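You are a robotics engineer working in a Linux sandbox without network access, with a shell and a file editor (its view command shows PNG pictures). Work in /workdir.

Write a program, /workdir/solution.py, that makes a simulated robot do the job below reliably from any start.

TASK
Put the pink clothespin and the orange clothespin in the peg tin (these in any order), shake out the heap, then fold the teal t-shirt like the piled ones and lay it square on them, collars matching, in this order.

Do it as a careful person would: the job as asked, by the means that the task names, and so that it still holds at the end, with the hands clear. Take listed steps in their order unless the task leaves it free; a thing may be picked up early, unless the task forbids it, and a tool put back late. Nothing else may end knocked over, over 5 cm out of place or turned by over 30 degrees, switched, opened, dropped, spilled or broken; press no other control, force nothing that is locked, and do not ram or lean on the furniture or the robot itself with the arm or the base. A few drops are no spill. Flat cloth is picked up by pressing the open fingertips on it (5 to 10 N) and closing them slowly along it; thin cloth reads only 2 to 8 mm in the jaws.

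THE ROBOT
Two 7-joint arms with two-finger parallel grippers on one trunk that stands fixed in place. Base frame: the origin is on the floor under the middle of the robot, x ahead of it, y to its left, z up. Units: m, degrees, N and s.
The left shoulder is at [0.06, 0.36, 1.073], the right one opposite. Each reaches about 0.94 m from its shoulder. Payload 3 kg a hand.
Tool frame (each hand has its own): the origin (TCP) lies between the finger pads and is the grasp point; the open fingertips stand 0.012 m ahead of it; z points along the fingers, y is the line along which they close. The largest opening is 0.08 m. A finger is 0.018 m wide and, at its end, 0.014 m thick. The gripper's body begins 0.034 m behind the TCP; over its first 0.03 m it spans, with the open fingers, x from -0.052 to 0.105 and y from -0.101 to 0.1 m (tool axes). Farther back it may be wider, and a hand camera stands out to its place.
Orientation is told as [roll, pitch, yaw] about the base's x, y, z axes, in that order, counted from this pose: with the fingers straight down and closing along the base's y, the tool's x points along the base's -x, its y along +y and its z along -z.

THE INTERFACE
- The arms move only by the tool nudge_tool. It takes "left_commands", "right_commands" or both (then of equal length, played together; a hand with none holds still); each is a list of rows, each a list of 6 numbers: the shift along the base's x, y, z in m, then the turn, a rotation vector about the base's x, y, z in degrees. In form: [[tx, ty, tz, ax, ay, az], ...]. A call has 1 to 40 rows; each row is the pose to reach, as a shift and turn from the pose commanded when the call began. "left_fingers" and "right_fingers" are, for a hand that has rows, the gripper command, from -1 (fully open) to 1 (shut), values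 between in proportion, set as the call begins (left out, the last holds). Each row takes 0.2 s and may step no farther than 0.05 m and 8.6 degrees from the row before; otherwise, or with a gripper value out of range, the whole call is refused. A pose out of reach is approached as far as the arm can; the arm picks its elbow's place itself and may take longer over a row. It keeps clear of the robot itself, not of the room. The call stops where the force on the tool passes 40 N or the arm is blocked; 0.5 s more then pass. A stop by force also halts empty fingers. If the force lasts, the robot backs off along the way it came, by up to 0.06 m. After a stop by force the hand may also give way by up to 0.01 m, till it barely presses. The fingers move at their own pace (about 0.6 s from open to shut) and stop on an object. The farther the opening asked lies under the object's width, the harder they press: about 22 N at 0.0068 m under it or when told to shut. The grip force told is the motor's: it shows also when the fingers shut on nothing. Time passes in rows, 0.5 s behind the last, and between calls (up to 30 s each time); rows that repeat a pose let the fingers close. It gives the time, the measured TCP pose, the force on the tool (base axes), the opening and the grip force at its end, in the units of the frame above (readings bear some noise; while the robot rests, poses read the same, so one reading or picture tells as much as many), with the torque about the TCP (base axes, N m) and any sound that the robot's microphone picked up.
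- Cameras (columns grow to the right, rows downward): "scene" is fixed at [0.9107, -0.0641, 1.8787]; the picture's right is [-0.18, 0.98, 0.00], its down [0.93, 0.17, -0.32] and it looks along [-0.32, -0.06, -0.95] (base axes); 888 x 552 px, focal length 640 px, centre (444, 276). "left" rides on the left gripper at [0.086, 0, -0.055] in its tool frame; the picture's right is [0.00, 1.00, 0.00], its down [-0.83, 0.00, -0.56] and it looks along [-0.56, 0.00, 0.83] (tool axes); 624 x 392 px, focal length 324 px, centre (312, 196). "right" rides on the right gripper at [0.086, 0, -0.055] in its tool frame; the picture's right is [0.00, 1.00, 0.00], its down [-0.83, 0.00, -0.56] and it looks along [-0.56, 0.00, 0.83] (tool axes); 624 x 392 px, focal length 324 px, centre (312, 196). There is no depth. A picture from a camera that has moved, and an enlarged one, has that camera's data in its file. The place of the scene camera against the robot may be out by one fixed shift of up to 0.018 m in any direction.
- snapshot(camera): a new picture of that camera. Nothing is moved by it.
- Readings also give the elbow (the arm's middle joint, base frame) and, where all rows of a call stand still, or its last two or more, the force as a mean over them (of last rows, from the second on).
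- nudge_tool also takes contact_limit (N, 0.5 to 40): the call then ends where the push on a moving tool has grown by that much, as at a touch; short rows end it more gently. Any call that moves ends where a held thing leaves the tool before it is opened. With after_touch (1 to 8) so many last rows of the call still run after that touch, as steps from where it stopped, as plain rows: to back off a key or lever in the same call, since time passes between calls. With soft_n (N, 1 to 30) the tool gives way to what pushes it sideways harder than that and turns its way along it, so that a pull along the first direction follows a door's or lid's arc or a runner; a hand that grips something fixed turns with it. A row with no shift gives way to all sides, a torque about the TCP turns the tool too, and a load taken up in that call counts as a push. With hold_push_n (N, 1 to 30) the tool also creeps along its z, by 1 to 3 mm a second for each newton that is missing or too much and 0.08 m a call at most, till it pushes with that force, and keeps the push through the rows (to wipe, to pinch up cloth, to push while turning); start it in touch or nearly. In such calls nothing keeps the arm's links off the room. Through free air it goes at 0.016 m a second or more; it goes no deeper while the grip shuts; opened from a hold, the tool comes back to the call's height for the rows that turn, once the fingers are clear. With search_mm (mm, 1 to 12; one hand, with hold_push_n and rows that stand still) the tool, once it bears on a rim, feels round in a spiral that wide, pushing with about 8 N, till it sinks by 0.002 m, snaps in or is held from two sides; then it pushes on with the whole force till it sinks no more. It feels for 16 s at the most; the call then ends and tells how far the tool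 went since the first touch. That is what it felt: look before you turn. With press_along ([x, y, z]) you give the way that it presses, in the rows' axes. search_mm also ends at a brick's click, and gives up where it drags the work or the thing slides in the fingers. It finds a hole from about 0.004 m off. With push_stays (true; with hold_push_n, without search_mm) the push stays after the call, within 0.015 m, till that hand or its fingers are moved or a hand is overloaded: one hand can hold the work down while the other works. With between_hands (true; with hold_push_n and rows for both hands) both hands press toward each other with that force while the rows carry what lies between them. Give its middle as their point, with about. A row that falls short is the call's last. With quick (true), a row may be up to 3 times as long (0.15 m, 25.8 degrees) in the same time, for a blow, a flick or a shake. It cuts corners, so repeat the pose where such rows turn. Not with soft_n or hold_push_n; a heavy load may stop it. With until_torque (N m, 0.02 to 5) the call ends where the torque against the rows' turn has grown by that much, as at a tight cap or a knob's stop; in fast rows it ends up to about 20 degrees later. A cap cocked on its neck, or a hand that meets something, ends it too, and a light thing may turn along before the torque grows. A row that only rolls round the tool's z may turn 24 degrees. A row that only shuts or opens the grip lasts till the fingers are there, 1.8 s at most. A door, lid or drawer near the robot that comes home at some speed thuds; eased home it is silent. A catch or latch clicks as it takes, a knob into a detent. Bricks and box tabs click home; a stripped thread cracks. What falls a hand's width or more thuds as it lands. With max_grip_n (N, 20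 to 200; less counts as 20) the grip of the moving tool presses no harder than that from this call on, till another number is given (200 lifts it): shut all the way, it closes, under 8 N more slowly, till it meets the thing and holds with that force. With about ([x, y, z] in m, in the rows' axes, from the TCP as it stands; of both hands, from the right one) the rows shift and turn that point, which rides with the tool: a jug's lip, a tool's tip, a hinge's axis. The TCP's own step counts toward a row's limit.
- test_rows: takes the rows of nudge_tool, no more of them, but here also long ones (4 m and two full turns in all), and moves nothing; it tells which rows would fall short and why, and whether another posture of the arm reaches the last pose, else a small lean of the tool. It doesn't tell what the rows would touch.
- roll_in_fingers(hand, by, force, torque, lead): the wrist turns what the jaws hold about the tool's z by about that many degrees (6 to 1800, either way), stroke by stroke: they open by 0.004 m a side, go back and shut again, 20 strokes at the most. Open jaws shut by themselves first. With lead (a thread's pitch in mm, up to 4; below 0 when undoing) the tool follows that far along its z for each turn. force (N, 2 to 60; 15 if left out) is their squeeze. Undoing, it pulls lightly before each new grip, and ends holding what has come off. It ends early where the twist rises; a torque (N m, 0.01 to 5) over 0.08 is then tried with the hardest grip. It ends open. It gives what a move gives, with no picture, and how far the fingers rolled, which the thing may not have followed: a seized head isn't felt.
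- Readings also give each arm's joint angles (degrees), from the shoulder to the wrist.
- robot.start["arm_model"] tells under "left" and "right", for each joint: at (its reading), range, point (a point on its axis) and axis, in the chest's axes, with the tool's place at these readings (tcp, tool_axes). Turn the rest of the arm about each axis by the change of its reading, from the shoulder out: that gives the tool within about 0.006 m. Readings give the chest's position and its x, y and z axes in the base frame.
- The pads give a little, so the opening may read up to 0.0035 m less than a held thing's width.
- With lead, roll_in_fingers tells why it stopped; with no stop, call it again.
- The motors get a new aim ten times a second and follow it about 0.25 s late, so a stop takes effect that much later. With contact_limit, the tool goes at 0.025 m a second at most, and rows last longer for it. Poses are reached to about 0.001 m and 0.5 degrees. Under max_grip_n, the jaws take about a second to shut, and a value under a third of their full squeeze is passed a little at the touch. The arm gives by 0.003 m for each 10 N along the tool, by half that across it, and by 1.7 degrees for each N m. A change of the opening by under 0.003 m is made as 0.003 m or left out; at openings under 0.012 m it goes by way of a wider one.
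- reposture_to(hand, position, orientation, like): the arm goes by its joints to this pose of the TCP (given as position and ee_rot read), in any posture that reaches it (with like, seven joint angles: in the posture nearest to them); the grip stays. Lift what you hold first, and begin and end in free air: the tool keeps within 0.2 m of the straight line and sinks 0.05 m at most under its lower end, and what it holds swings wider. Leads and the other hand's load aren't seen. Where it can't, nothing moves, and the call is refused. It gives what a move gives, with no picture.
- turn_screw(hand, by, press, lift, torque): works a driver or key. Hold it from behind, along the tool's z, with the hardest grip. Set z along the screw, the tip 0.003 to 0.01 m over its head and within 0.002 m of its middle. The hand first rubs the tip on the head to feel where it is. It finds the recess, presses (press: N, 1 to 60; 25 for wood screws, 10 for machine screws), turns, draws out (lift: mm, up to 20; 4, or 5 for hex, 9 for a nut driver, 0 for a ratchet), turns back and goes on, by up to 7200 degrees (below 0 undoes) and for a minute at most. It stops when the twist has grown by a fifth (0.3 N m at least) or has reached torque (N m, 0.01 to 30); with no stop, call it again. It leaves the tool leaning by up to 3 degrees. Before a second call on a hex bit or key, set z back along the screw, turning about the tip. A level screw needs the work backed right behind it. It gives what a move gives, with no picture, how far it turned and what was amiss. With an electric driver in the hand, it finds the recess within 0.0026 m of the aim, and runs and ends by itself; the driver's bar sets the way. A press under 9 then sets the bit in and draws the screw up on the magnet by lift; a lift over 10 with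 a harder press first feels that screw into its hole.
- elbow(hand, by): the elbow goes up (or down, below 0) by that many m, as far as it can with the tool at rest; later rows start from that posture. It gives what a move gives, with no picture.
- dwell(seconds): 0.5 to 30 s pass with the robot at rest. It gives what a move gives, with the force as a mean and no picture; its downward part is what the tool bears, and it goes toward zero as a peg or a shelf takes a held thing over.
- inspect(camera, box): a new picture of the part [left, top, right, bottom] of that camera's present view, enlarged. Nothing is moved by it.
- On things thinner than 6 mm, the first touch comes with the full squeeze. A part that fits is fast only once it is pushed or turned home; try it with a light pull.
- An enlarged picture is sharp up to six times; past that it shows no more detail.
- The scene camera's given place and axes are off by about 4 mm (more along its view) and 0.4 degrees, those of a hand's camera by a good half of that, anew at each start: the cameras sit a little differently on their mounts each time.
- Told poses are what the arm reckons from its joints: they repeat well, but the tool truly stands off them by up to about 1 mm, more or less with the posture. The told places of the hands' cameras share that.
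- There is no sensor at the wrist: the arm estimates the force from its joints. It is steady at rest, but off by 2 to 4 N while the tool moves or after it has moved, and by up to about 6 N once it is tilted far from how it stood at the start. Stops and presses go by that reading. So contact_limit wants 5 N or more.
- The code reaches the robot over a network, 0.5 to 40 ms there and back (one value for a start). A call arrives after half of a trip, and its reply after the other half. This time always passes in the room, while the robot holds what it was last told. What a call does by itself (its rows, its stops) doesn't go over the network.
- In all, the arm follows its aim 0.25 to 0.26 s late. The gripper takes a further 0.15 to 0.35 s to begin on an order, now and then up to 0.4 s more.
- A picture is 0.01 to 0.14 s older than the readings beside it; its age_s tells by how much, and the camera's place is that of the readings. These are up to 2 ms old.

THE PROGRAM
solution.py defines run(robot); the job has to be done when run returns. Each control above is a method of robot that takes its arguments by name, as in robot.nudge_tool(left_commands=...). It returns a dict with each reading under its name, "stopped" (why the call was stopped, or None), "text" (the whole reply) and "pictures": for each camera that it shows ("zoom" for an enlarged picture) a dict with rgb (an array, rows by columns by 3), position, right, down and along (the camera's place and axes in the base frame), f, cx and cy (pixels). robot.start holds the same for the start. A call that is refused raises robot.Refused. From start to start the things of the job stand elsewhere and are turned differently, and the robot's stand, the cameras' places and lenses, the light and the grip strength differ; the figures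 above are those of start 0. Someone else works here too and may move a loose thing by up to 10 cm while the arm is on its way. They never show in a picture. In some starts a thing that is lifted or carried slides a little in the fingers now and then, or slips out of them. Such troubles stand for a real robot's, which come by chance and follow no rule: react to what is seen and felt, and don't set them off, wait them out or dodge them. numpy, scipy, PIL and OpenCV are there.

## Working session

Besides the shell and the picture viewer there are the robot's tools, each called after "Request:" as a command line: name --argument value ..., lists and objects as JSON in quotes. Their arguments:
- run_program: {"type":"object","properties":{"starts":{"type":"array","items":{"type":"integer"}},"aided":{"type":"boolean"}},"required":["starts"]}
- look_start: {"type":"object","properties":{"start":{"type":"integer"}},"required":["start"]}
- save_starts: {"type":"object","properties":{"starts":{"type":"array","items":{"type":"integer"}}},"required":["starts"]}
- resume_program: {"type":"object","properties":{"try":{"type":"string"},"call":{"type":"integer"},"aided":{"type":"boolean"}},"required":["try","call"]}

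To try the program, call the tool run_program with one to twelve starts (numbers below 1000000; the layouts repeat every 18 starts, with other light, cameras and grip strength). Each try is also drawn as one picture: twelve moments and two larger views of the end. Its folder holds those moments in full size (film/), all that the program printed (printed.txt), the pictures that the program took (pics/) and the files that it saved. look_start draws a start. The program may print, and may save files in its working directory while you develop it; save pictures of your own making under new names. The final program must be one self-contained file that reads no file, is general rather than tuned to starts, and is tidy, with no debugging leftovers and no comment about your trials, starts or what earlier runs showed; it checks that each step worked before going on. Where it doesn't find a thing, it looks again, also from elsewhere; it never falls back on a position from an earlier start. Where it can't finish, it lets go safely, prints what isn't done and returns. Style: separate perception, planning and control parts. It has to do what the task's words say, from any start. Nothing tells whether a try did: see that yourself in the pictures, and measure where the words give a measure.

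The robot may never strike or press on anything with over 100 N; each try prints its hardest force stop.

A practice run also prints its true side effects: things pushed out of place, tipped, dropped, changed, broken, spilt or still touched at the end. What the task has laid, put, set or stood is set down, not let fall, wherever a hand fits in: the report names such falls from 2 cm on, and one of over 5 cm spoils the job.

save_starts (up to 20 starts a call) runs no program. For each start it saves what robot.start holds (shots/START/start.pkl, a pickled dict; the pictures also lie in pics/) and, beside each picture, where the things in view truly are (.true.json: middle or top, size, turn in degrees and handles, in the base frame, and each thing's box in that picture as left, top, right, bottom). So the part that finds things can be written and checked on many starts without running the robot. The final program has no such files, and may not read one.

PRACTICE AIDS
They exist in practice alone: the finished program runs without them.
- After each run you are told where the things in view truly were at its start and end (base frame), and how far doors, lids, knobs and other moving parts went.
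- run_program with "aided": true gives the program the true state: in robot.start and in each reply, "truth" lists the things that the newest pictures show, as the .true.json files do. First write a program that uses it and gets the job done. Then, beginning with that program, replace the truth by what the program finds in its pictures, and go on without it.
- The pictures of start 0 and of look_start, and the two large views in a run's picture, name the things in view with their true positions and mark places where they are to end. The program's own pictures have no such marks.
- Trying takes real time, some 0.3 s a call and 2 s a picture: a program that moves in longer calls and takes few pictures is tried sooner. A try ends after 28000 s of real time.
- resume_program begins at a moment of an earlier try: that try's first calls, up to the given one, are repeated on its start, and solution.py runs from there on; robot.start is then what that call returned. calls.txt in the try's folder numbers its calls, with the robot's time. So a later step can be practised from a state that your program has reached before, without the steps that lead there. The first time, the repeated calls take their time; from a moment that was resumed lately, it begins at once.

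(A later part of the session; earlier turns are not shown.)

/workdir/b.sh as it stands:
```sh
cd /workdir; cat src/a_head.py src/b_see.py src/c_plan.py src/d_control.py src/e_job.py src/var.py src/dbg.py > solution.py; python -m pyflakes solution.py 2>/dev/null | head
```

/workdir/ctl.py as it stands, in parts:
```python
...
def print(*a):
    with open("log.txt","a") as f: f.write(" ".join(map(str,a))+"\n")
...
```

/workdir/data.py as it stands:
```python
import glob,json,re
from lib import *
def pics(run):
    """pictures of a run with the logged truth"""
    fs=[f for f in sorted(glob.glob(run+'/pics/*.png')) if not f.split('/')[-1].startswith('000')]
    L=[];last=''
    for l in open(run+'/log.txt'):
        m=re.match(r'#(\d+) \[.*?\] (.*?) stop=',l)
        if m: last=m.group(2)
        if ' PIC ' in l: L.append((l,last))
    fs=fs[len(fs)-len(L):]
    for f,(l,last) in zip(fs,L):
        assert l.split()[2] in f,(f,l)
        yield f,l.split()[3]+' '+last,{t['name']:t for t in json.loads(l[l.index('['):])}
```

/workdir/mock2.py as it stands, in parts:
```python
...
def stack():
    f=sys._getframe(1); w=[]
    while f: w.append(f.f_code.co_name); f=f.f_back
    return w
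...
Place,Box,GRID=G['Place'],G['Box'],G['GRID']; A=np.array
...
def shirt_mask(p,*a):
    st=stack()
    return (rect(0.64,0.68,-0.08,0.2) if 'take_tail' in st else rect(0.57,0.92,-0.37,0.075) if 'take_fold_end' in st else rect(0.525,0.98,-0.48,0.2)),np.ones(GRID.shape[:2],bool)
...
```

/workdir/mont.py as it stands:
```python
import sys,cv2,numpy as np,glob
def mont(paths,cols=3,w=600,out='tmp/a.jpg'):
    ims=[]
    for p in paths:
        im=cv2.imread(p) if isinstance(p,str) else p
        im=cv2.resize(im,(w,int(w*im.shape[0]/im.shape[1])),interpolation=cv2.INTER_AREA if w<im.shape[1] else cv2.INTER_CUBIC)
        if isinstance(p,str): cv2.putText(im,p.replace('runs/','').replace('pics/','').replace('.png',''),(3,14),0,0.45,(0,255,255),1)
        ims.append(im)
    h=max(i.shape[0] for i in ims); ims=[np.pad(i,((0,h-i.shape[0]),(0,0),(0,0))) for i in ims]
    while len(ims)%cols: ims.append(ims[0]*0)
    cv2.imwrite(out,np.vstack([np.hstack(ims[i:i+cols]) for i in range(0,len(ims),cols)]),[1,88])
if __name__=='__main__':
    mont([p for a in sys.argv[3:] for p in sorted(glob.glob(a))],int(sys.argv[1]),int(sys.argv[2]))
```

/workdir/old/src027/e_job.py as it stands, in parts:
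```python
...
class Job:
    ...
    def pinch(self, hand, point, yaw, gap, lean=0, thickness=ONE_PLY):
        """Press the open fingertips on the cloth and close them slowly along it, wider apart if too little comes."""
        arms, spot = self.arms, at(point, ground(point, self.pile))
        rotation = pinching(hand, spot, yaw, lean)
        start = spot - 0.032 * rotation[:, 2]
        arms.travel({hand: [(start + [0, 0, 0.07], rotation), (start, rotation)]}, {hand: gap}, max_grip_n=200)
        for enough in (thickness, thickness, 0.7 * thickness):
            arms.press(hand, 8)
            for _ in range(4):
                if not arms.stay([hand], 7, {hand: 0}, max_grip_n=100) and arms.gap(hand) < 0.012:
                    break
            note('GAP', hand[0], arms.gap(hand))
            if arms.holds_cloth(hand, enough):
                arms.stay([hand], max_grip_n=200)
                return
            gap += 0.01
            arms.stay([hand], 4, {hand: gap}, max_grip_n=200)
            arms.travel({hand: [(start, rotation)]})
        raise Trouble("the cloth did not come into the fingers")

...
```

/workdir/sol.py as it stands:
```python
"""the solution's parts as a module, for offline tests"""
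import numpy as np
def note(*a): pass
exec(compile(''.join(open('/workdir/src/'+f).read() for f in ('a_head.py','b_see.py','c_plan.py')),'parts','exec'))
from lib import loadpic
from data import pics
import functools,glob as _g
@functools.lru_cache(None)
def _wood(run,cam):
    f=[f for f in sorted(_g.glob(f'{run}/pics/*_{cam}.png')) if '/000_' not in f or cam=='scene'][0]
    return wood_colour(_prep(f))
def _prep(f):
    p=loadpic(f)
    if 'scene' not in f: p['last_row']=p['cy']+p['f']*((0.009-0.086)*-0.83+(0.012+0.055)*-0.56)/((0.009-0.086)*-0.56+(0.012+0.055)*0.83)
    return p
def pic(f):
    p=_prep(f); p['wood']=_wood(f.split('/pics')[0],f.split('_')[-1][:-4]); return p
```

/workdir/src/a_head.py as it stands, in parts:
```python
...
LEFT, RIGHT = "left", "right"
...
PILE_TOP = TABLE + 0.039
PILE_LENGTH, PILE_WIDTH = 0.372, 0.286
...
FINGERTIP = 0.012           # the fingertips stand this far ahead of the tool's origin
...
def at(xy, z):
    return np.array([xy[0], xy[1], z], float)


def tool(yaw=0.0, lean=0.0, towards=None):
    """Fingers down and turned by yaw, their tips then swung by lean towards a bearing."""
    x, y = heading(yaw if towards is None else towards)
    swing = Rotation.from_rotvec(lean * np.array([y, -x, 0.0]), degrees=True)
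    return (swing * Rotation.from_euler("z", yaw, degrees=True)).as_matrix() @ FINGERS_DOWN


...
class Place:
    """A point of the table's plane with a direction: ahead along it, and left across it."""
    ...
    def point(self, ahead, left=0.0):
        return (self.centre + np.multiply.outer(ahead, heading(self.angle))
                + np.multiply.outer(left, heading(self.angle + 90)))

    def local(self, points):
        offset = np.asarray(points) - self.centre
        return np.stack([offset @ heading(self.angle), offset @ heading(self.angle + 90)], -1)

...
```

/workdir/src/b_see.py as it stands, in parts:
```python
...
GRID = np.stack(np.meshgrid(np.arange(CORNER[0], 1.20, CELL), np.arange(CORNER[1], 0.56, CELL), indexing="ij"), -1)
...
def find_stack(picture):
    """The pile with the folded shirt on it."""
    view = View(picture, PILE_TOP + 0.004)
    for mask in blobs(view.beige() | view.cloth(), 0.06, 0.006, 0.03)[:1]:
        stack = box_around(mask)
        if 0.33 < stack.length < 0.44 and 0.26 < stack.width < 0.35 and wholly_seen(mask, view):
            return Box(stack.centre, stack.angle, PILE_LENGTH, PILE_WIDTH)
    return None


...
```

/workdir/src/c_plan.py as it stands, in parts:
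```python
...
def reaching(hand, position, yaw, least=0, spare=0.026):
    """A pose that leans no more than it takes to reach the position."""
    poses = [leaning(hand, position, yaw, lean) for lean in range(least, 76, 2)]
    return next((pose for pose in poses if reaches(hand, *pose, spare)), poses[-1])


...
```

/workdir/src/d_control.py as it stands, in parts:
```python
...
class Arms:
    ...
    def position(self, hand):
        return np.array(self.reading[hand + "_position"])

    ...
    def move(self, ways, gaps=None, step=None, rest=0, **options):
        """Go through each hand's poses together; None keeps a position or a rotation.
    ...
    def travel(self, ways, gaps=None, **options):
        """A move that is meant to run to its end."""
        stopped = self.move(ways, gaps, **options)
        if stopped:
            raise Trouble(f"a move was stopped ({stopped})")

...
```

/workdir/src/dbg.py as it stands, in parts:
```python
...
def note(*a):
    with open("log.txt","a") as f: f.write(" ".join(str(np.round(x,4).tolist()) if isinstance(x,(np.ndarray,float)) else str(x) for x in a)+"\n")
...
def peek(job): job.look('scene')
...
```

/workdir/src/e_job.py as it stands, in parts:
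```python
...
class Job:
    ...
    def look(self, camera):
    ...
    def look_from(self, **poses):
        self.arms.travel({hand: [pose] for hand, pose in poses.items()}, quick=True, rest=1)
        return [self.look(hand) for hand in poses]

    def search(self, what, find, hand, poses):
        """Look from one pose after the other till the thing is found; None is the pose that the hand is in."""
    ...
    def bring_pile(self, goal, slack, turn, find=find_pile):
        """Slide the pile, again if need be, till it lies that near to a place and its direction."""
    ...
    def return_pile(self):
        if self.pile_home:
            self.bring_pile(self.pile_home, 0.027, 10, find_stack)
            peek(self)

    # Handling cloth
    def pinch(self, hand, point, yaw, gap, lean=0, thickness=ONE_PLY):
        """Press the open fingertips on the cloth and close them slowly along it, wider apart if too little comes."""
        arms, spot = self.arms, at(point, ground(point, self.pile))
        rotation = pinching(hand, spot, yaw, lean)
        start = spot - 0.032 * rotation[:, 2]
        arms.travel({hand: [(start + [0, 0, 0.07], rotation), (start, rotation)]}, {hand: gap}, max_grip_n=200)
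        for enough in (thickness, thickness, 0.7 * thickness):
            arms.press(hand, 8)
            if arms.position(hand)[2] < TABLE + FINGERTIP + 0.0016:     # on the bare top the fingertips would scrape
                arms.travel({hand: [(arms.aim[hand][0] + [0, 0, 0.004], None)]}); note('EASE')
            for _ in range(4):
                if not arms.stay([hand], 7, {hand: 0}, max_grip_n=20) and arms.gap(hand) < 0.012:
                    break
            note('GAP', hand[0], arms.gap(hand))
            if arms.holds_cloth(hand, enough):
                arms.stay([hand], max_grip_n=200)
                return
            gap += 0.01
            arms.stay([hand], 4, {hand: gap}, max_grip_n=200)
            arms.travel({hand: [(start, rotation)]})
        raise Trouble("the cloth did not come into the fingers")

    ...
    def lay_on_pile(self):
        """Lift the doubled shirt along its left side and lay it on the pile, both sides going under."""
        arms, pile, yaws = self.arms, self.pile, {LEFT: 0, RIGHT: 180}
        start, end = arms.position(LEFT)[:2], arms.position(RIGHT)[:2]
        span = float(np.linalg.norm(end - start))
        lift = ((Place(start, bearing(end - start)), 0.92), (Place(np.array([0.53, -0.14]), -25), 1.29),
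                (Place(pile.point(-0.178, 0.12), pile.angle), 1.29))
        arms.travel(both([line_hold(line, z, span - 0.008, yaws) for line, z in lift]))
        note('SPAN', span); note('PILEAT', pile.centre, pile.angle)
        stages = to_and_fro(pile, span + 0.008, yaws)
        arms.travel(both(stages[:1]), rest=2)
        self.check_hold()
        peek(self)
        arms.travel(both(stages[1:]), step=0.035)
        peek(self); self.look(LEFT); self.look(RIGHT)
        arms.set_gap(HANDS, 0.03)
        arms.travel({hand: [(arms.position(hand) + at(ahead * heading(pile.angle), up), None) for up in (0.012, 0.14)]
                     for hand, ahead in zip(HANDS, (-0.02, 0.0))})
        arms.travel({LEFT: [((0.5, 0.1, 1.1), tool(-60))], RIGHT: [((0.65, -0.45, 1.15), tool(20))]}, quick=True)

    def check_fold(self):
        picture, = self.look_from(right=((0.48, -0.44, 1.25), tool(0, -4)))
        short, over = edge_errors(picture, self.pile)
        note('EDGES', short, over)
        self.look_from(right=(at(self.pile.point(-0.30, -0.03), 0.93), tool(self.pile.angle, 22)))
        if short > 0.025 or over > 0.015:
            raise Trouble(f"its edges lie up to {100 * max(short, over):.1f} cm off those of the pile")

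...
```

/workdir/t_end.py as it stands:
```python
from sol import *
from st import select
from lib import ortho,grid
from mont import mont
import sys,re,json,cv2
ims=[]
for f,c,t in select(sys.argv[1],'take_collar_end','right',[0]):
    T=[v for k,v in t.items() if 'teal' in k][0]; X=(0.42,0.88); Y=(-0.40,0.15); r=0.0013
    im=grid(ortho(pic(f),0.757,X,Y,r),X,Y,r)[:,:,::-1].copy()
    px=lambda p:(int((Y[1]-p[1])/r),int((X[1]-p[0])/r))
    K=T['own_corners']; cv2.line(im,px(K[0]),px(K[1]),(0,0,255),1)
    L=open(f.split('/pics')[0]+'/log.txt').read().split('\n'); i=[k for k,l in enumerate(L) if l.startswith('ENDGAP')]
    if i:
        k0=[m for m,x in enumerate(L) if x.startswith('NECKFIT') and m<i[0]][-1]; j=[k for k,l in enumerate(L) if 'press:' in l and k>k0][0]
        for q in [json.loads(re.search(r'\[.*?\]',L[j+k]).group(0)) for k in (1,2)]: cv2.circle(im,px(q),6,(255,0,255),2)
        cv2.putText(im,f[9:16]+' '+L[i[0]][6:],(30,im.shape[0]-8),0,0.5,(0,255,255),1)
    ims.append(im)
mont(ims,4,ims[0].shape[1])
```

View /workdir/tmp/a.jpg

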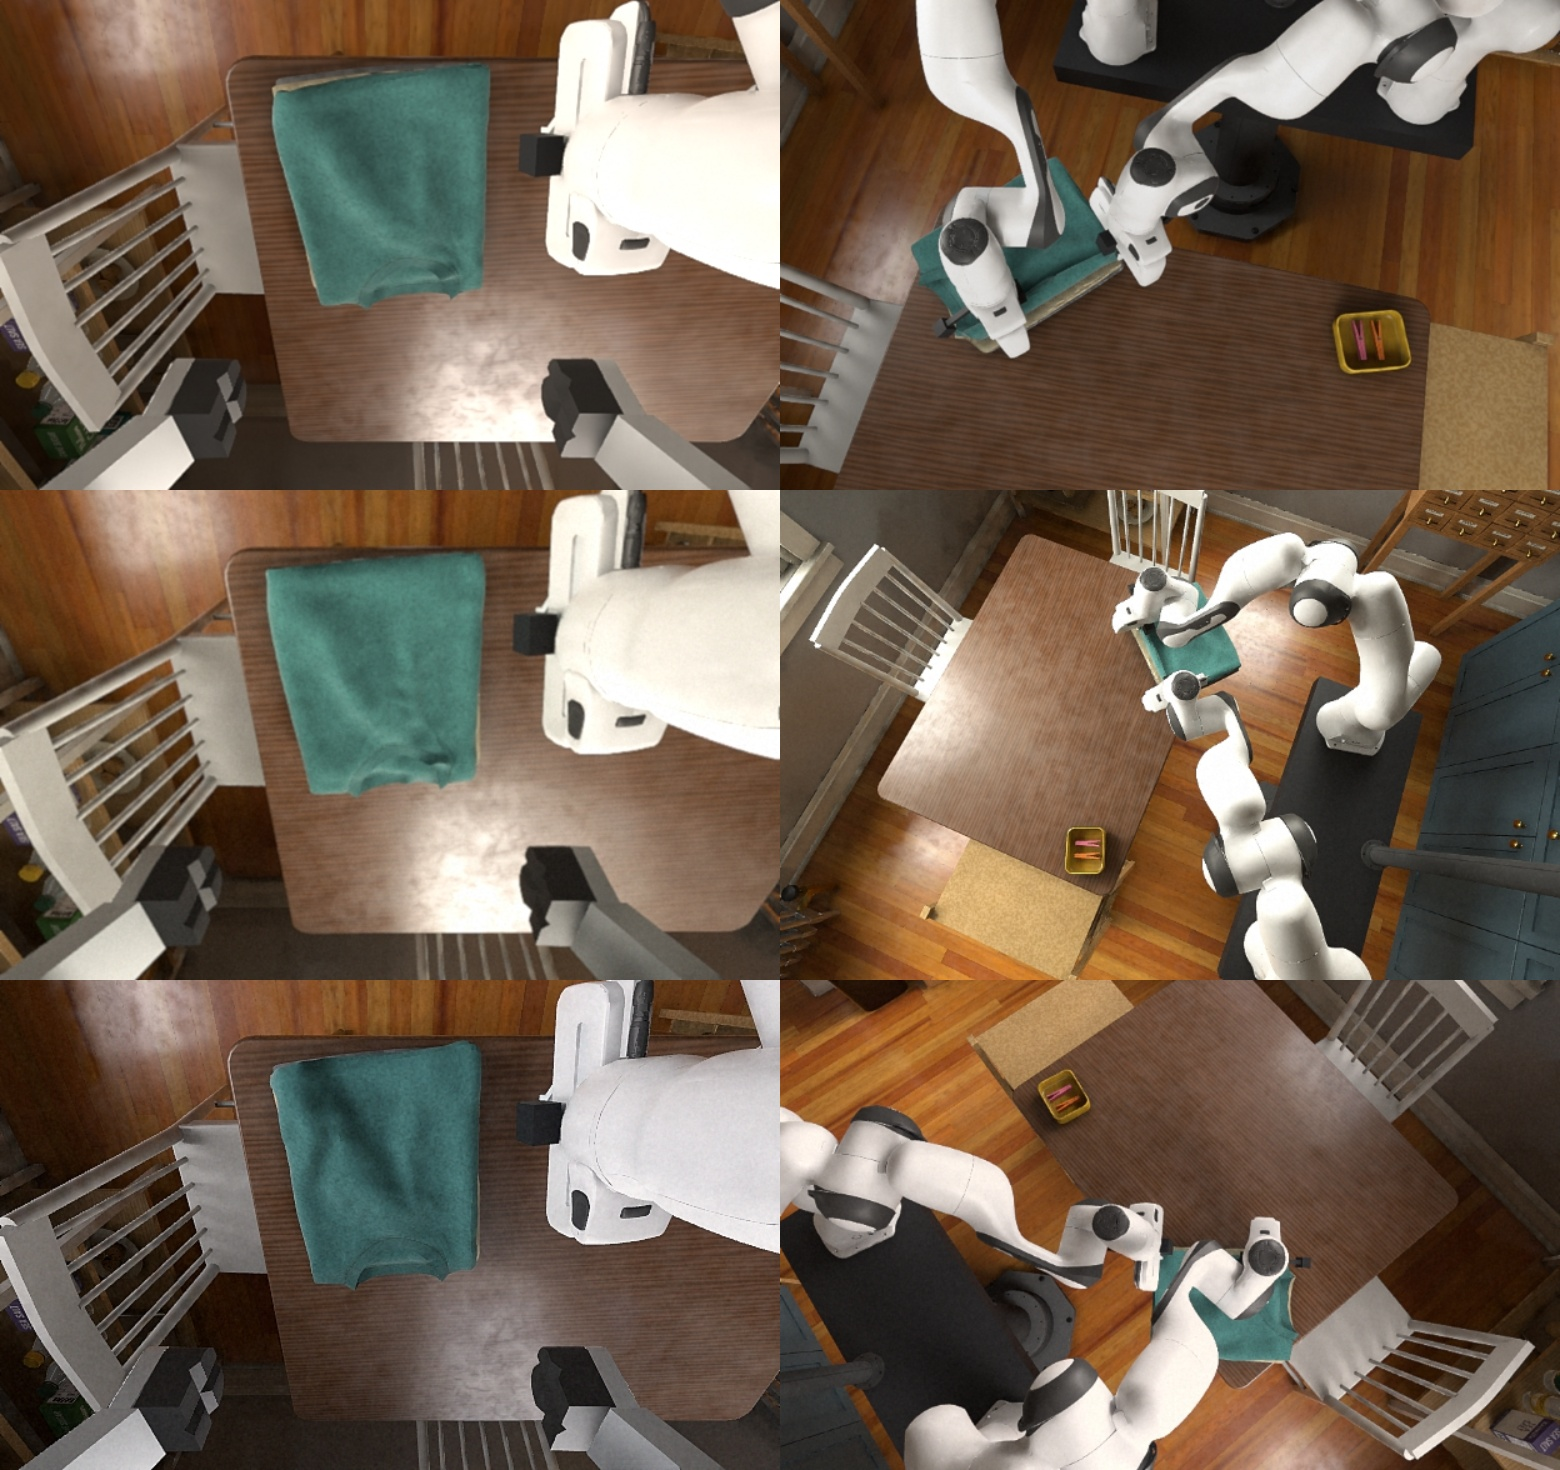

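```bash
cd /workdir && python t_end.py '028_*'; cp tmp/a.jpg tmp/b.jpg; python t_end.py '027_*'; cp tmp/a.jpg tmp/c.jpg
```

```text
(no output)
```

View /workdir/tmp/b.jpg

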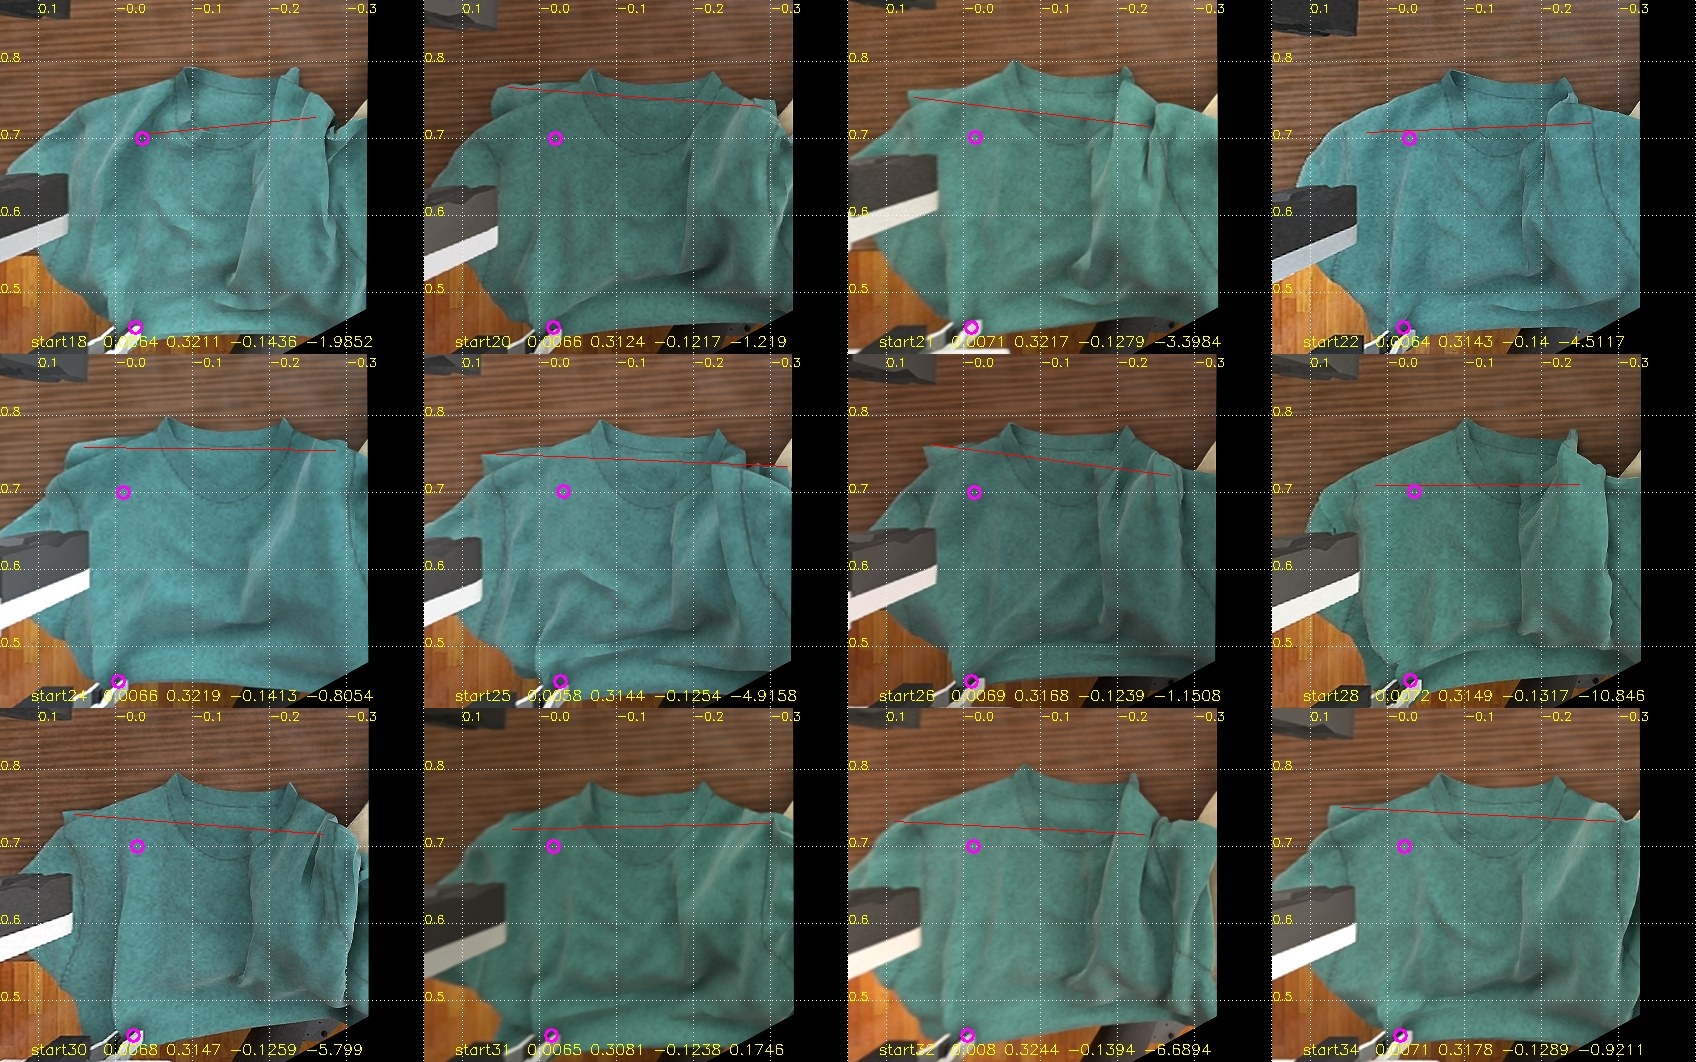

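```bash
cd /workdir && cat > t_pinch.py <<'E'
import re,glob,sys,json
import numpy as np
for who in ('take_waist','take_fold_end','take_collar_end'):
  for run in sys.argv[1:]:
    out={}
    for d in sorted(glob.glob('runs/'+run+'_*')):
        L=open(d+'/log.txt').read().split('\n'); k=0; last=None
        for i,l in enumerate(L):
            if re.search(r'pinch:\d+ '+who,l) and 'press' in L[i-3] and L[i+3].startswith('GAP'):
                h=L[i+3].split()[1]; k=k+1 if last==h else 1; last=h
                j=1 if h=='l' else 2
                A=[json.loads(x) for x in re.findall(r'\[.*?\]',L[i-3+j])]; B=[json.loads(x) for x in re.findall(r'\[.*?\]',L[i+j])]
                out.setdefault((h,k),[]).append((A[2][2],B[2][2],round((A[0][2]-0.76)*1000,1),round(float(L[i+3].split()[2])*1000,1)))
    for key in sorted(out):
        if key[1]<3: print(who,run,key,' '.join('%.0f/%.0f,z%.1f:%.1f'%v for v in sorted(out[key])))
E
python t_pinch.py 027 028
```

```text
take_waist 027 ('l', 1) 4/6,z6.4:4.2 5/7,z7.0:3.8 5/4,z7.3:4.5 6/6,z6.6:2.4 7/7,z6.7:3.5 7/8,z7.1:3.0 7/8,z6.8:4.1 7/9,z6.8:4.0 8/8,z6.8:4.2 8/8,z6.8:2.7 9/8,z7.6:3.4
take_waist 027 ('r', 1) 4/4,z7.8:4.6 6/6,z7.0:4.3 7/7,z6.6:4.8 7/7,z7.9:5.0 7/6,z7.3:4.6 7/6,z6.9:5.1 7/7,z6.7:4.5 7/6,z7.9:4.6 8/7,z7.4:3.9 8/6,z7.2:4.2 8/8,z7.3:3.7
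take_waist 028 ('l', 1) 6/6,z6.9:3.3 6/6,z7.3:3.3 6/6,z7.5:3.2 7/7,z7.8:3.7 7/7,z6.1:3.5 7/7,z7.2:3.4 7/6,z7.0:3.4 7/6,z7.1:2.7 7/7,z7.0:3.5 7/7,z7.4:3.7 8/8,z7.2:3.3 9/8,z6.3:3.6
take_waist 028 ('l', 2) 6/5,z7.3:3.6 6/5,z7.1:3.8 7/6,z7.3:3.3 7/5,z6.6:3.5 7/7,z7.1:3.9 7/9,z7.4:4.3 8/8,z7.2:3.6 8/6,z6.2:3.8 8/8,z7.2:3.8 8/7,z6.1:3.6
take_waist 028 ('r', 1) 4/4,z8.4:3.6 5/3,z6.7:3.6 5/4,z6.6:3.5 6/6,z7.2:3.6 6/6,z6.2:3.5 7/5,z6.6:4.2 8/7,z8.0:4.0 8/7,z5.3:3.5 8/8,z7.7:3.6 8/9,z7.1:3.7 8/8,z7.7:3.8 9/5,z7.0:3.8
take_waist 028 ('r', 2) 5/4,z8.3:3.9 6/6,z6.1:3.8 7/6,z7.4:3.6 7/6,z6.6:4.0 7/5,z6.9:3.8 8/7,z5.2:3.4 9/7,z7.6:4.2
take_fold_end 027 ('l', 1) 5/5,z8.0:5.0 5/5,z8.1:4.9 6/6,z5.6:5.3 7/4,z6.2:4.2 8/6,z6.0:5.8 8/7,z4.8:4.2 8/6,z6.4:5.3 8/7,z6.5:6.5 8/6,z6.7:4.1 8/9,z6.2:4.2 8/7,z6.6:6.7
take_fold_end 028 ('l', 1) 5/4,z6.6:3.6 5/4,z7.6:4.2 6/4,z7.4:3.8 7/7,z7.2:4.6 8/7,z6.8:4.0 8/6,z6.3:4.3 8/6,z6.8:4.3 8/7,z6.6:4.2 8/6,z6.0:4.2 8/7,z6.7:6.1 9/6,z7.1:3.8 9/7,z6.4:4.2
take_collar_end 027 ('r', 1) 6/8,z7.8:7.7 7/10,z7.3:6.4 7/8,z6.9:6.7 7/7,z6.6:8.7 8/9,z7.1:7.2 8/8,z6.7:7.9 8/9,z8.1:8.0 8/7,z6.8:8.1 8/6,z7.1:6.5 8/10,z7.0:8.4 9/9,z6.3:5.9
take_collar_end 028 ('r', 1) 6/5,z8.0:5.1 7/8,z9.3:5.4 7/8,z7.1:6.8 7/8,z6.5:5.0 7/9,z7.2:6.9 8/6,z7.7:7.2 8/7,z6.6:5.3 8/6,z7.6:7.1 8/7,z6.1:5.4 8/6,z5.9:5.3 8/8,z6.6:8.0 8/7,z6.8:5.1
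take_collar_end 028 ('r', 2) 7/8,z6.6:6.4 7/5,z7.7:7.2 7/7,z6.2:6.5 8/9,z6.3:6.6 8/7,z6.8:7.1 8/8,z5.3:6.4 9/9,z9.1:7.0
```

```bash
cd /workdir && cat > t_fin.py <<'E'
from sol import *
import sys,glob,re
from data import pics
for run in sorted(glob.glob('runs/'+sys.argv[1])):
    b=None; got=[]
    for f,c,t in pics(run):
        b=t.get('folded beige t-shirt',b)
        if re.search('look_from.*check_fold',c) and 'right' in f: got.append((f,b,t))
    if not got: continue
    f,b,t=got[0]; T=[v for k,v in t.items() if 'teal' in k][0]
    P=Place(np.array(b['centre'][:2]),b['yaw']+90)
    m,_=shirt_mask(pic(f),PILE_TOP+0.006); q=P.local(GRID[m])
    def side(a0,a1): s=q[(q[:,0]>a0)&(q[:,0]<a1)]; return s[:,1].max(),s[:,1].min()
    def end(l0,l1): s=q[(q[:,1]>l0)&(q[:,1]<l1)]; return s[:,0].min(),s[:,0].max()
    log=open(run+'/log.txt').read(); 
    mm=lambda v:(np.array(v)*1000).round().astype(int).tolist()
    n=P.local(np.array(T['neck'][:2])); K=P.local(np.array(T['own_corners'])[:,:2])
    print(run[5:].ljust(12),'neck',mm(n),'far sides',mm(side(0.08,0.11)),'mid',mm(side(-0.02,0.02)),'near',mm(side(-0.16,-0.13)),'L end',mm(end(0.1,0.115)),'M',mm(end(-0.02,0.02)),'R end',mm(end(-0.115,-0.1)),'hem',mm(K[:2].ravel()),'top',round(T['top_z']-0.789,3) if 'top_z' in T else '')
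E
python t_fin.py '02[678]_*'
```

```text
027_start1   neck [156, 4] far sides [132, -146] mid [134, -150] near [136, -151] L end [-194, 152] M [-186, 152] R end [-184, 159] hem [101, 32, 112, -39] top 0.045
027_start11  neck [167, -6] far sides [141, -130] mid [140, -136] near [140, -137] L end [-173, 175] M [-176, 172] R end [-181, 168] hem [135, 65, 95, 8] top 0.05
027_start15  neck [155, -4] far sides [134, -129] mid [134, -133] near [139, -130] L end [-186, 147] M [-181, 149] R end [-184, 168] hem [129, 58, 106, 24] top 0.043
027_start16  neck [146, 1] far sides [146, -136] mid [146, -140] near [148, -136] L end [-193, 147] M [-195, 141] R end [-189, 137] hem [136, 52, 86, -11] top 0.057
027_start17  neck [169, -13] far sides [140, -132] mid [142, -135] near [145, -131] L end [-188, 167] M [-185, 169] R end [-177, 177] hem [94, 13, 106, -30] top 0.053
027_start2   neck [197, -9] far sides [135, -144] mid [139, -151] near [135, -138] L end [-193, 182] M [-185, 191] R end [-170, 182] hem [98, 14, 128, -42] top 0.046
027_start5   neck [162, 6] far sides [141, -137] mid [138, -142] near [139, -132] L end [-185, 161] M [-177, 160] R end [-169, 172] hem [129, 24, 131, -32] top 0.049
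027_start7   neck [162, -9] far sides [138, -142] mid [139, -152] near [135, -137] L end [-198, 158] M [-216, 176] R end [-196, 154] hem [123, 32, 25, 66] top 0.059
027_start9   neck [160, 8] far sides [137, -130] mid [136, -133] near [138, -127] L end [-188, 154] M [-183, 157] R end [-181, 169] hem [126, 42, 115, -4] top 0.039
028_start18  neck [158, -3] far sides [141, -135] mid [143, -137] near [143, -128] L end [-189, 154] M [-182, 156] R end [-180, 160] hem [84, 115, 121, -33] top 0.04
028_start20  neck [149, 17] far sides [145, -144] mid [146, -147] near [146, -147] L end [-185, 156] M [-186, 149] R end [-183, 150] hem [147, 72, 112, -25] top 0.046
028_start21  neck [158, 9] far sides [129, -138] mid [132, -144] near [136, -139] L end [-180, 162] M [-179, 158] R end [-181, 167] hem [137, 43, 102, -8] top 0.04
028_start22  neck [155, 20] far sides [152, -131] mid [149, -138] near [143, -141] L end [-202, 152] M [-190, 148] R end [-188, 152] hem [104, 36, 114, -31] top 0.045
028_start24  neck [166, 15] far sides [139, -141] mid [138, -146] near [140, -140] L end [-181, 166] M [-171, 166] R end [-169, 172] hem [140, 68, 114, -4] top 0.042
028_start25  neck [155, 22] far sides [155, -130] mid [150, -135] near [149, -134] L end [-194, 163] M [-189, 155] R end [-183, 151] hem [130, 40, 106, -24] top 0.048
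028_start26  neck [150, 8] far sides [137, -130] mid [138, -134] near [143, -132] L end [-184, 153] M [-185, 146] R end [-186, 149] hem [142, 68, 79, 14] top 0.045
028_start28  neck [150, -8] far sides [131, -142] mid [132, -144] near [135, -144] L end [-199, 143] M [-194, 145] R end [-192, 154] hem [96, 31, 106, -22] top 0.037
028_start30  neck [152, 1] far sides [129, -136] mid [129, -139] near [129, -138] L end [-193, 150] M [-184, 152] R end [-181, 164] hem [122, 38, 100, 6] top 0.05
028_start31  neck [147, 18] far sides [140, -139] mid [141, -144] near [145, -130] L end [-197, 152] M [-190, 149] R end [-184, 153] hem [111, 29, 124, -42] top 0.04
028_start32  neck [160, -10] far sides [136, -141] mid [139, -144] near [144, -137] L end [-192, 154] M [-181, 158] R end [-167, 161] hem [109, 28, 99, -19] top 0.058
028_start34  neck [160, 20] far sides [142, -125] mid [139, -132] near [142, -131] L end [-181, 165] M [-178, 162] R end [-172, 170] hem [123, 30, 110, -10] top 0.047
```

```bash
cd /workdir && for d in runs/028_*; do echo $d $(grep -A2 -E "^#.* lay_on_pile" $d/log.txt | grep -o "grip [0-9.]*" | head -4 | tr '\n' ' ') '|' $(grep -A2 -E "^#.* shake_out" $d/log.txt | grep -o "grip [0-9.]*" | tail -8 | head -4| tr '\n' ' '); done; grep -n "max_grip_n" runs/028_start20/calls.txt | head -3 | cut -c1-300; tail -3 runs/028_start20/calls.txt | cut -c1-300
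```

```text
runs/028_start18 grip 39.0 grip 38.9 grip 38.7 grip 39.4 | grip 39.6 grip 38.9 grip 39.1 grip 38.9
runs/028_start20 grip 32.0 grip 32.1 grip 32.3 grip 31.5 | grip 32.3 grip 31.8 grip 32.0 grip 31.7
runs/028_start21 grip 23.9 grip 19.2 grip 23.7 grip 19.4 | grip 23.4 grip 20.4 grip 23.9 grip 21.0
runs/028_start22 grip 19.1 grip 19.5 grip 19.3 grip 19.2 | grip 19.9 grip 24.8 grip 20.4 grip 25.0
runs/028_start24 grip 25.0 grip 20.9 grip 24.5 grip 21.2 | grip 25.4 grip 24.7 grip 25.0 grip 25.0
runs/028_start25 grip 38.4 grip 37.9 grip 38.0 grip 38.4 | grip 38.3 grip 37.8 grip 38.1 grip 37.7
runs/028_start26 grip 35.7 grip 18.5 grip 35.2 grip 18.4 | grip 34.9 grip 35.0 grip 35.1 grip 35.4
runs/028_start28 grip 35.0 grip 17.3 grip 34.9 grip 17.5 | grip 35.1 grip 35.0 grip 35.2 grip 34.4
runs/028_start30 grip 37.9 grip 17.6 grip 37.7 grip 18.0 | grip 37.8 grip 38.1 grip 38.4 grip 37.5
runs/028_start31 grip 24.1 grip 22.3 grip 24.8 grip 21.7 | grip 19.9 grip 24.7 grip 20.2 grip 24.9
runs/028_start32 grip 27.2 grip 17.7 grip 27.1 grip 17.5 | grip 26.9 grip 26.6 grip 27.0 grip 26.6
runs/028_start34 grip 29.9 grip 17.5 grip 30.2 grip 17.2 | grip 30.1 grip 30.0 grip 30.2 grip 30.4
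208 336.9 s nudge_tool
209 336.9 s snapshot
210 337.0 s snapshot
```

```bash
cd /workdir && python st.py '028_*' 'look_from.*check_fold' right raw - 560 3 1; grep PIC runs/028_start32/log.txt | tail -1 | cut -c1-900
```

```text
#190 PIC scene look:716 [{"name": "pink clothespin", "centre": [0.677, 0.272, 0.762], "yaw": -64.0}, {"name": "peg tin inside", "top": [0.673, 0.291, 0.754], "yaw": -62.0}, {"name": "orange clothespin", "centre": [0.661, 0.311, 0.762], "yaw": -64.0}, {"name": "teal t-shirt", "centre": [0.724, -0.407, 0.801], "corners": [[0.891, -0.263, 0.801], [0.554, -0.281, 0.806], [0.589, -0.545, 0.813], [0.896, -0.54, 0.801]], "top_z": 0.846, "own_corners": [[0.857, -0.37, 0.791], [0.849, -0.417, 0.794], [0.769, -0.369, 0.79], [0.765, -0.454, 0.804]], "lies_open": 0.28, "neck": [0.911, -0.407, 0.791]}, {"name": "folded beige t-shirt", "centre": [0.747, -0.398, 0.779], "yaw": -87.0}, {"name": "folded grey t-shirt", "centre": [0.751, -0.396, 0.759], "yaw": -87.0}]
```

View /workdir/tmp/a.jpg

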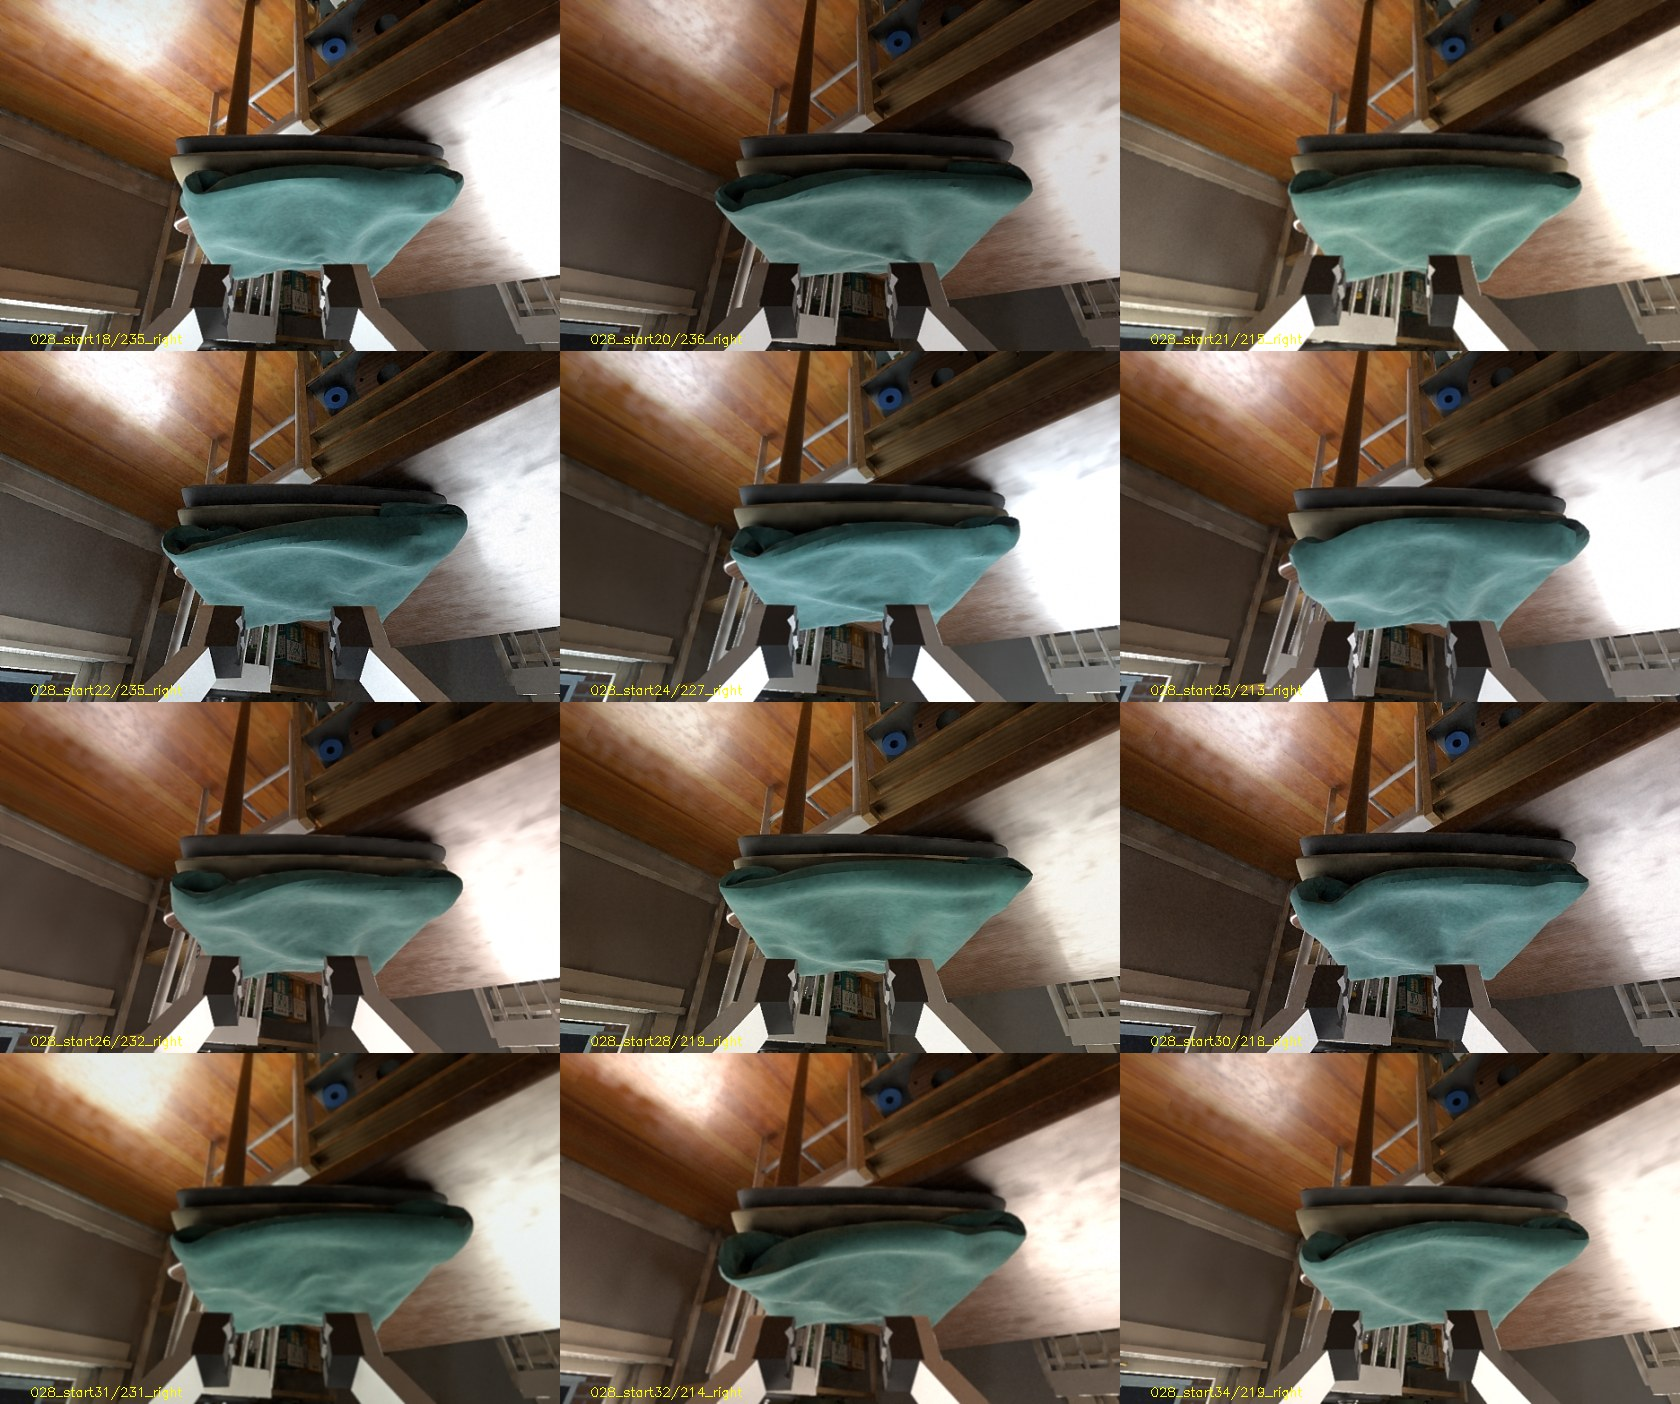

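```bash
cd /workdir && python - <<'E'
def sub(path, old, new):
    s=open(path).read(); assert s.count(old)==1,(path,old,s.count(old)); open(path,'w').write(s.replace(old,new))
e='src/e_job.py'
sub(e,'{hand: 0}, max_grip_n=20) and arms.gap','{hand: 0}, max_grip_n=100) and arms.gap')
sub(e,'self.bring_pile(self.pile_home, 0.027, 10, find_stack)','self.bring_pile(self.pile_home, 0.037, 10, find_stack)')
sub('src/b_see.py','return Box(stack.centre, stack.angle, PILE_LENGTH, PILE_WIDTH)','return Box(stack.point(0.008), stack.angle, PILE_LENGTH, PILE_WIDTH)')
sub(e,'''        self.look_from(right=(at(self.pile.point(-0.30, -0.03), 0.93), tool(self.pile.angle, 22)))
''','')
sub(e,"        peek(self); self.look(LEFT); self.look(RIGHT)\n","        peek(self)\n")
open('src/var.py','w').write('''

def survey(job):
    x, y = job.pile.centre
    for aside in (-0.07, 0.0, 0.07):
        job.look_from(right=((x - 0.16, y + aside, 1.12), tool(0, 0)))

def pat_folds(self):
    arms = self.arms
    for left, aheads in ((-0.116, (0.09, -0.025, -0.14)), (0.116, (-0.14, -0.025, 0.09))):
        for ahead in aheads:
            spot = self.pile.point(ahead, left)
            high, low, pressed = (reaching(RIGHT, at(spot, PILE_TOP + h), self.pile.angle + 90) for h in (0.085, 0.042, 0.018))
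            arms.travel({RIGHT: [(at(arms.position(RIGHT), max(arms.position(RIGHT)[2], high[0][2])), None), high, low]}, {RIGHT: 0.045})
            arms.move({RIGHT: [pressed]}, contact_limit=8)
            note('PAT', arms.position(RIGHT)[2] - PILE_TOP - FINGERTIP)
    arms.travel({RIGHT: [(at(arms.position(RIGHT), 0.95), None)]})

_return = Job.return_pile
def _return_and_pat(self):
    _return(self)
    self.arms.travel({LEFT: [((0.5, 0.1, 1.1), tool(-60))]}, quick=True)
    survey(self)
    pat_folds(self)
    survey(self)
Job.return_pile = _return_and_pat
''')
E
sh b.sh; python mock2.py 0 2>&1 | tail -8
```

```text
  repost right [  -4.   58.   25.   66.  -37.   44. -145.] (np.float64(0.41), np.int64(4), np.int64(1))
   clearance press:629 pinch:918 (np.float64(0.182), np.int64(2), np.int64(1))
   clearance pinch:922 take_waist:1048 (np.float64(0.182), np.int64(2), np.int64(1))
   clearance pinch:926 take_waist:1048 (np.float64(0.182), np.int64(2), np.int64(1))
   clearance lay_doubled:1061 fold_shirt:1137 (np.float64(0.187), np.int64(2), np.int64(1))
call 116 let_go:935 take_fold_end:1086 right short 0.000 dq 33 [ 0.445 -0.308  0.911] [-14. -14.  26. 165.  18.  16. -91.]
   clearance lay_on_pile:1114 fold_shirt:1140 (np.float64(0.188), np.int64(2), np.int64(1))
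time 249.19999999999987 {'put_pins_in_tin': 0, 'slide_pile': 59, 'take_lobe': 82, 'take_tail': 101, 'lay_diagonal': 110, 'take_shoulder': 121, 'shake_out': 129, 'take_waist': 141, 'lay_doubled': 163, 'take_fold_end': 174, 'take_collar_end': 187, 'lay_on_pile': 197}
```

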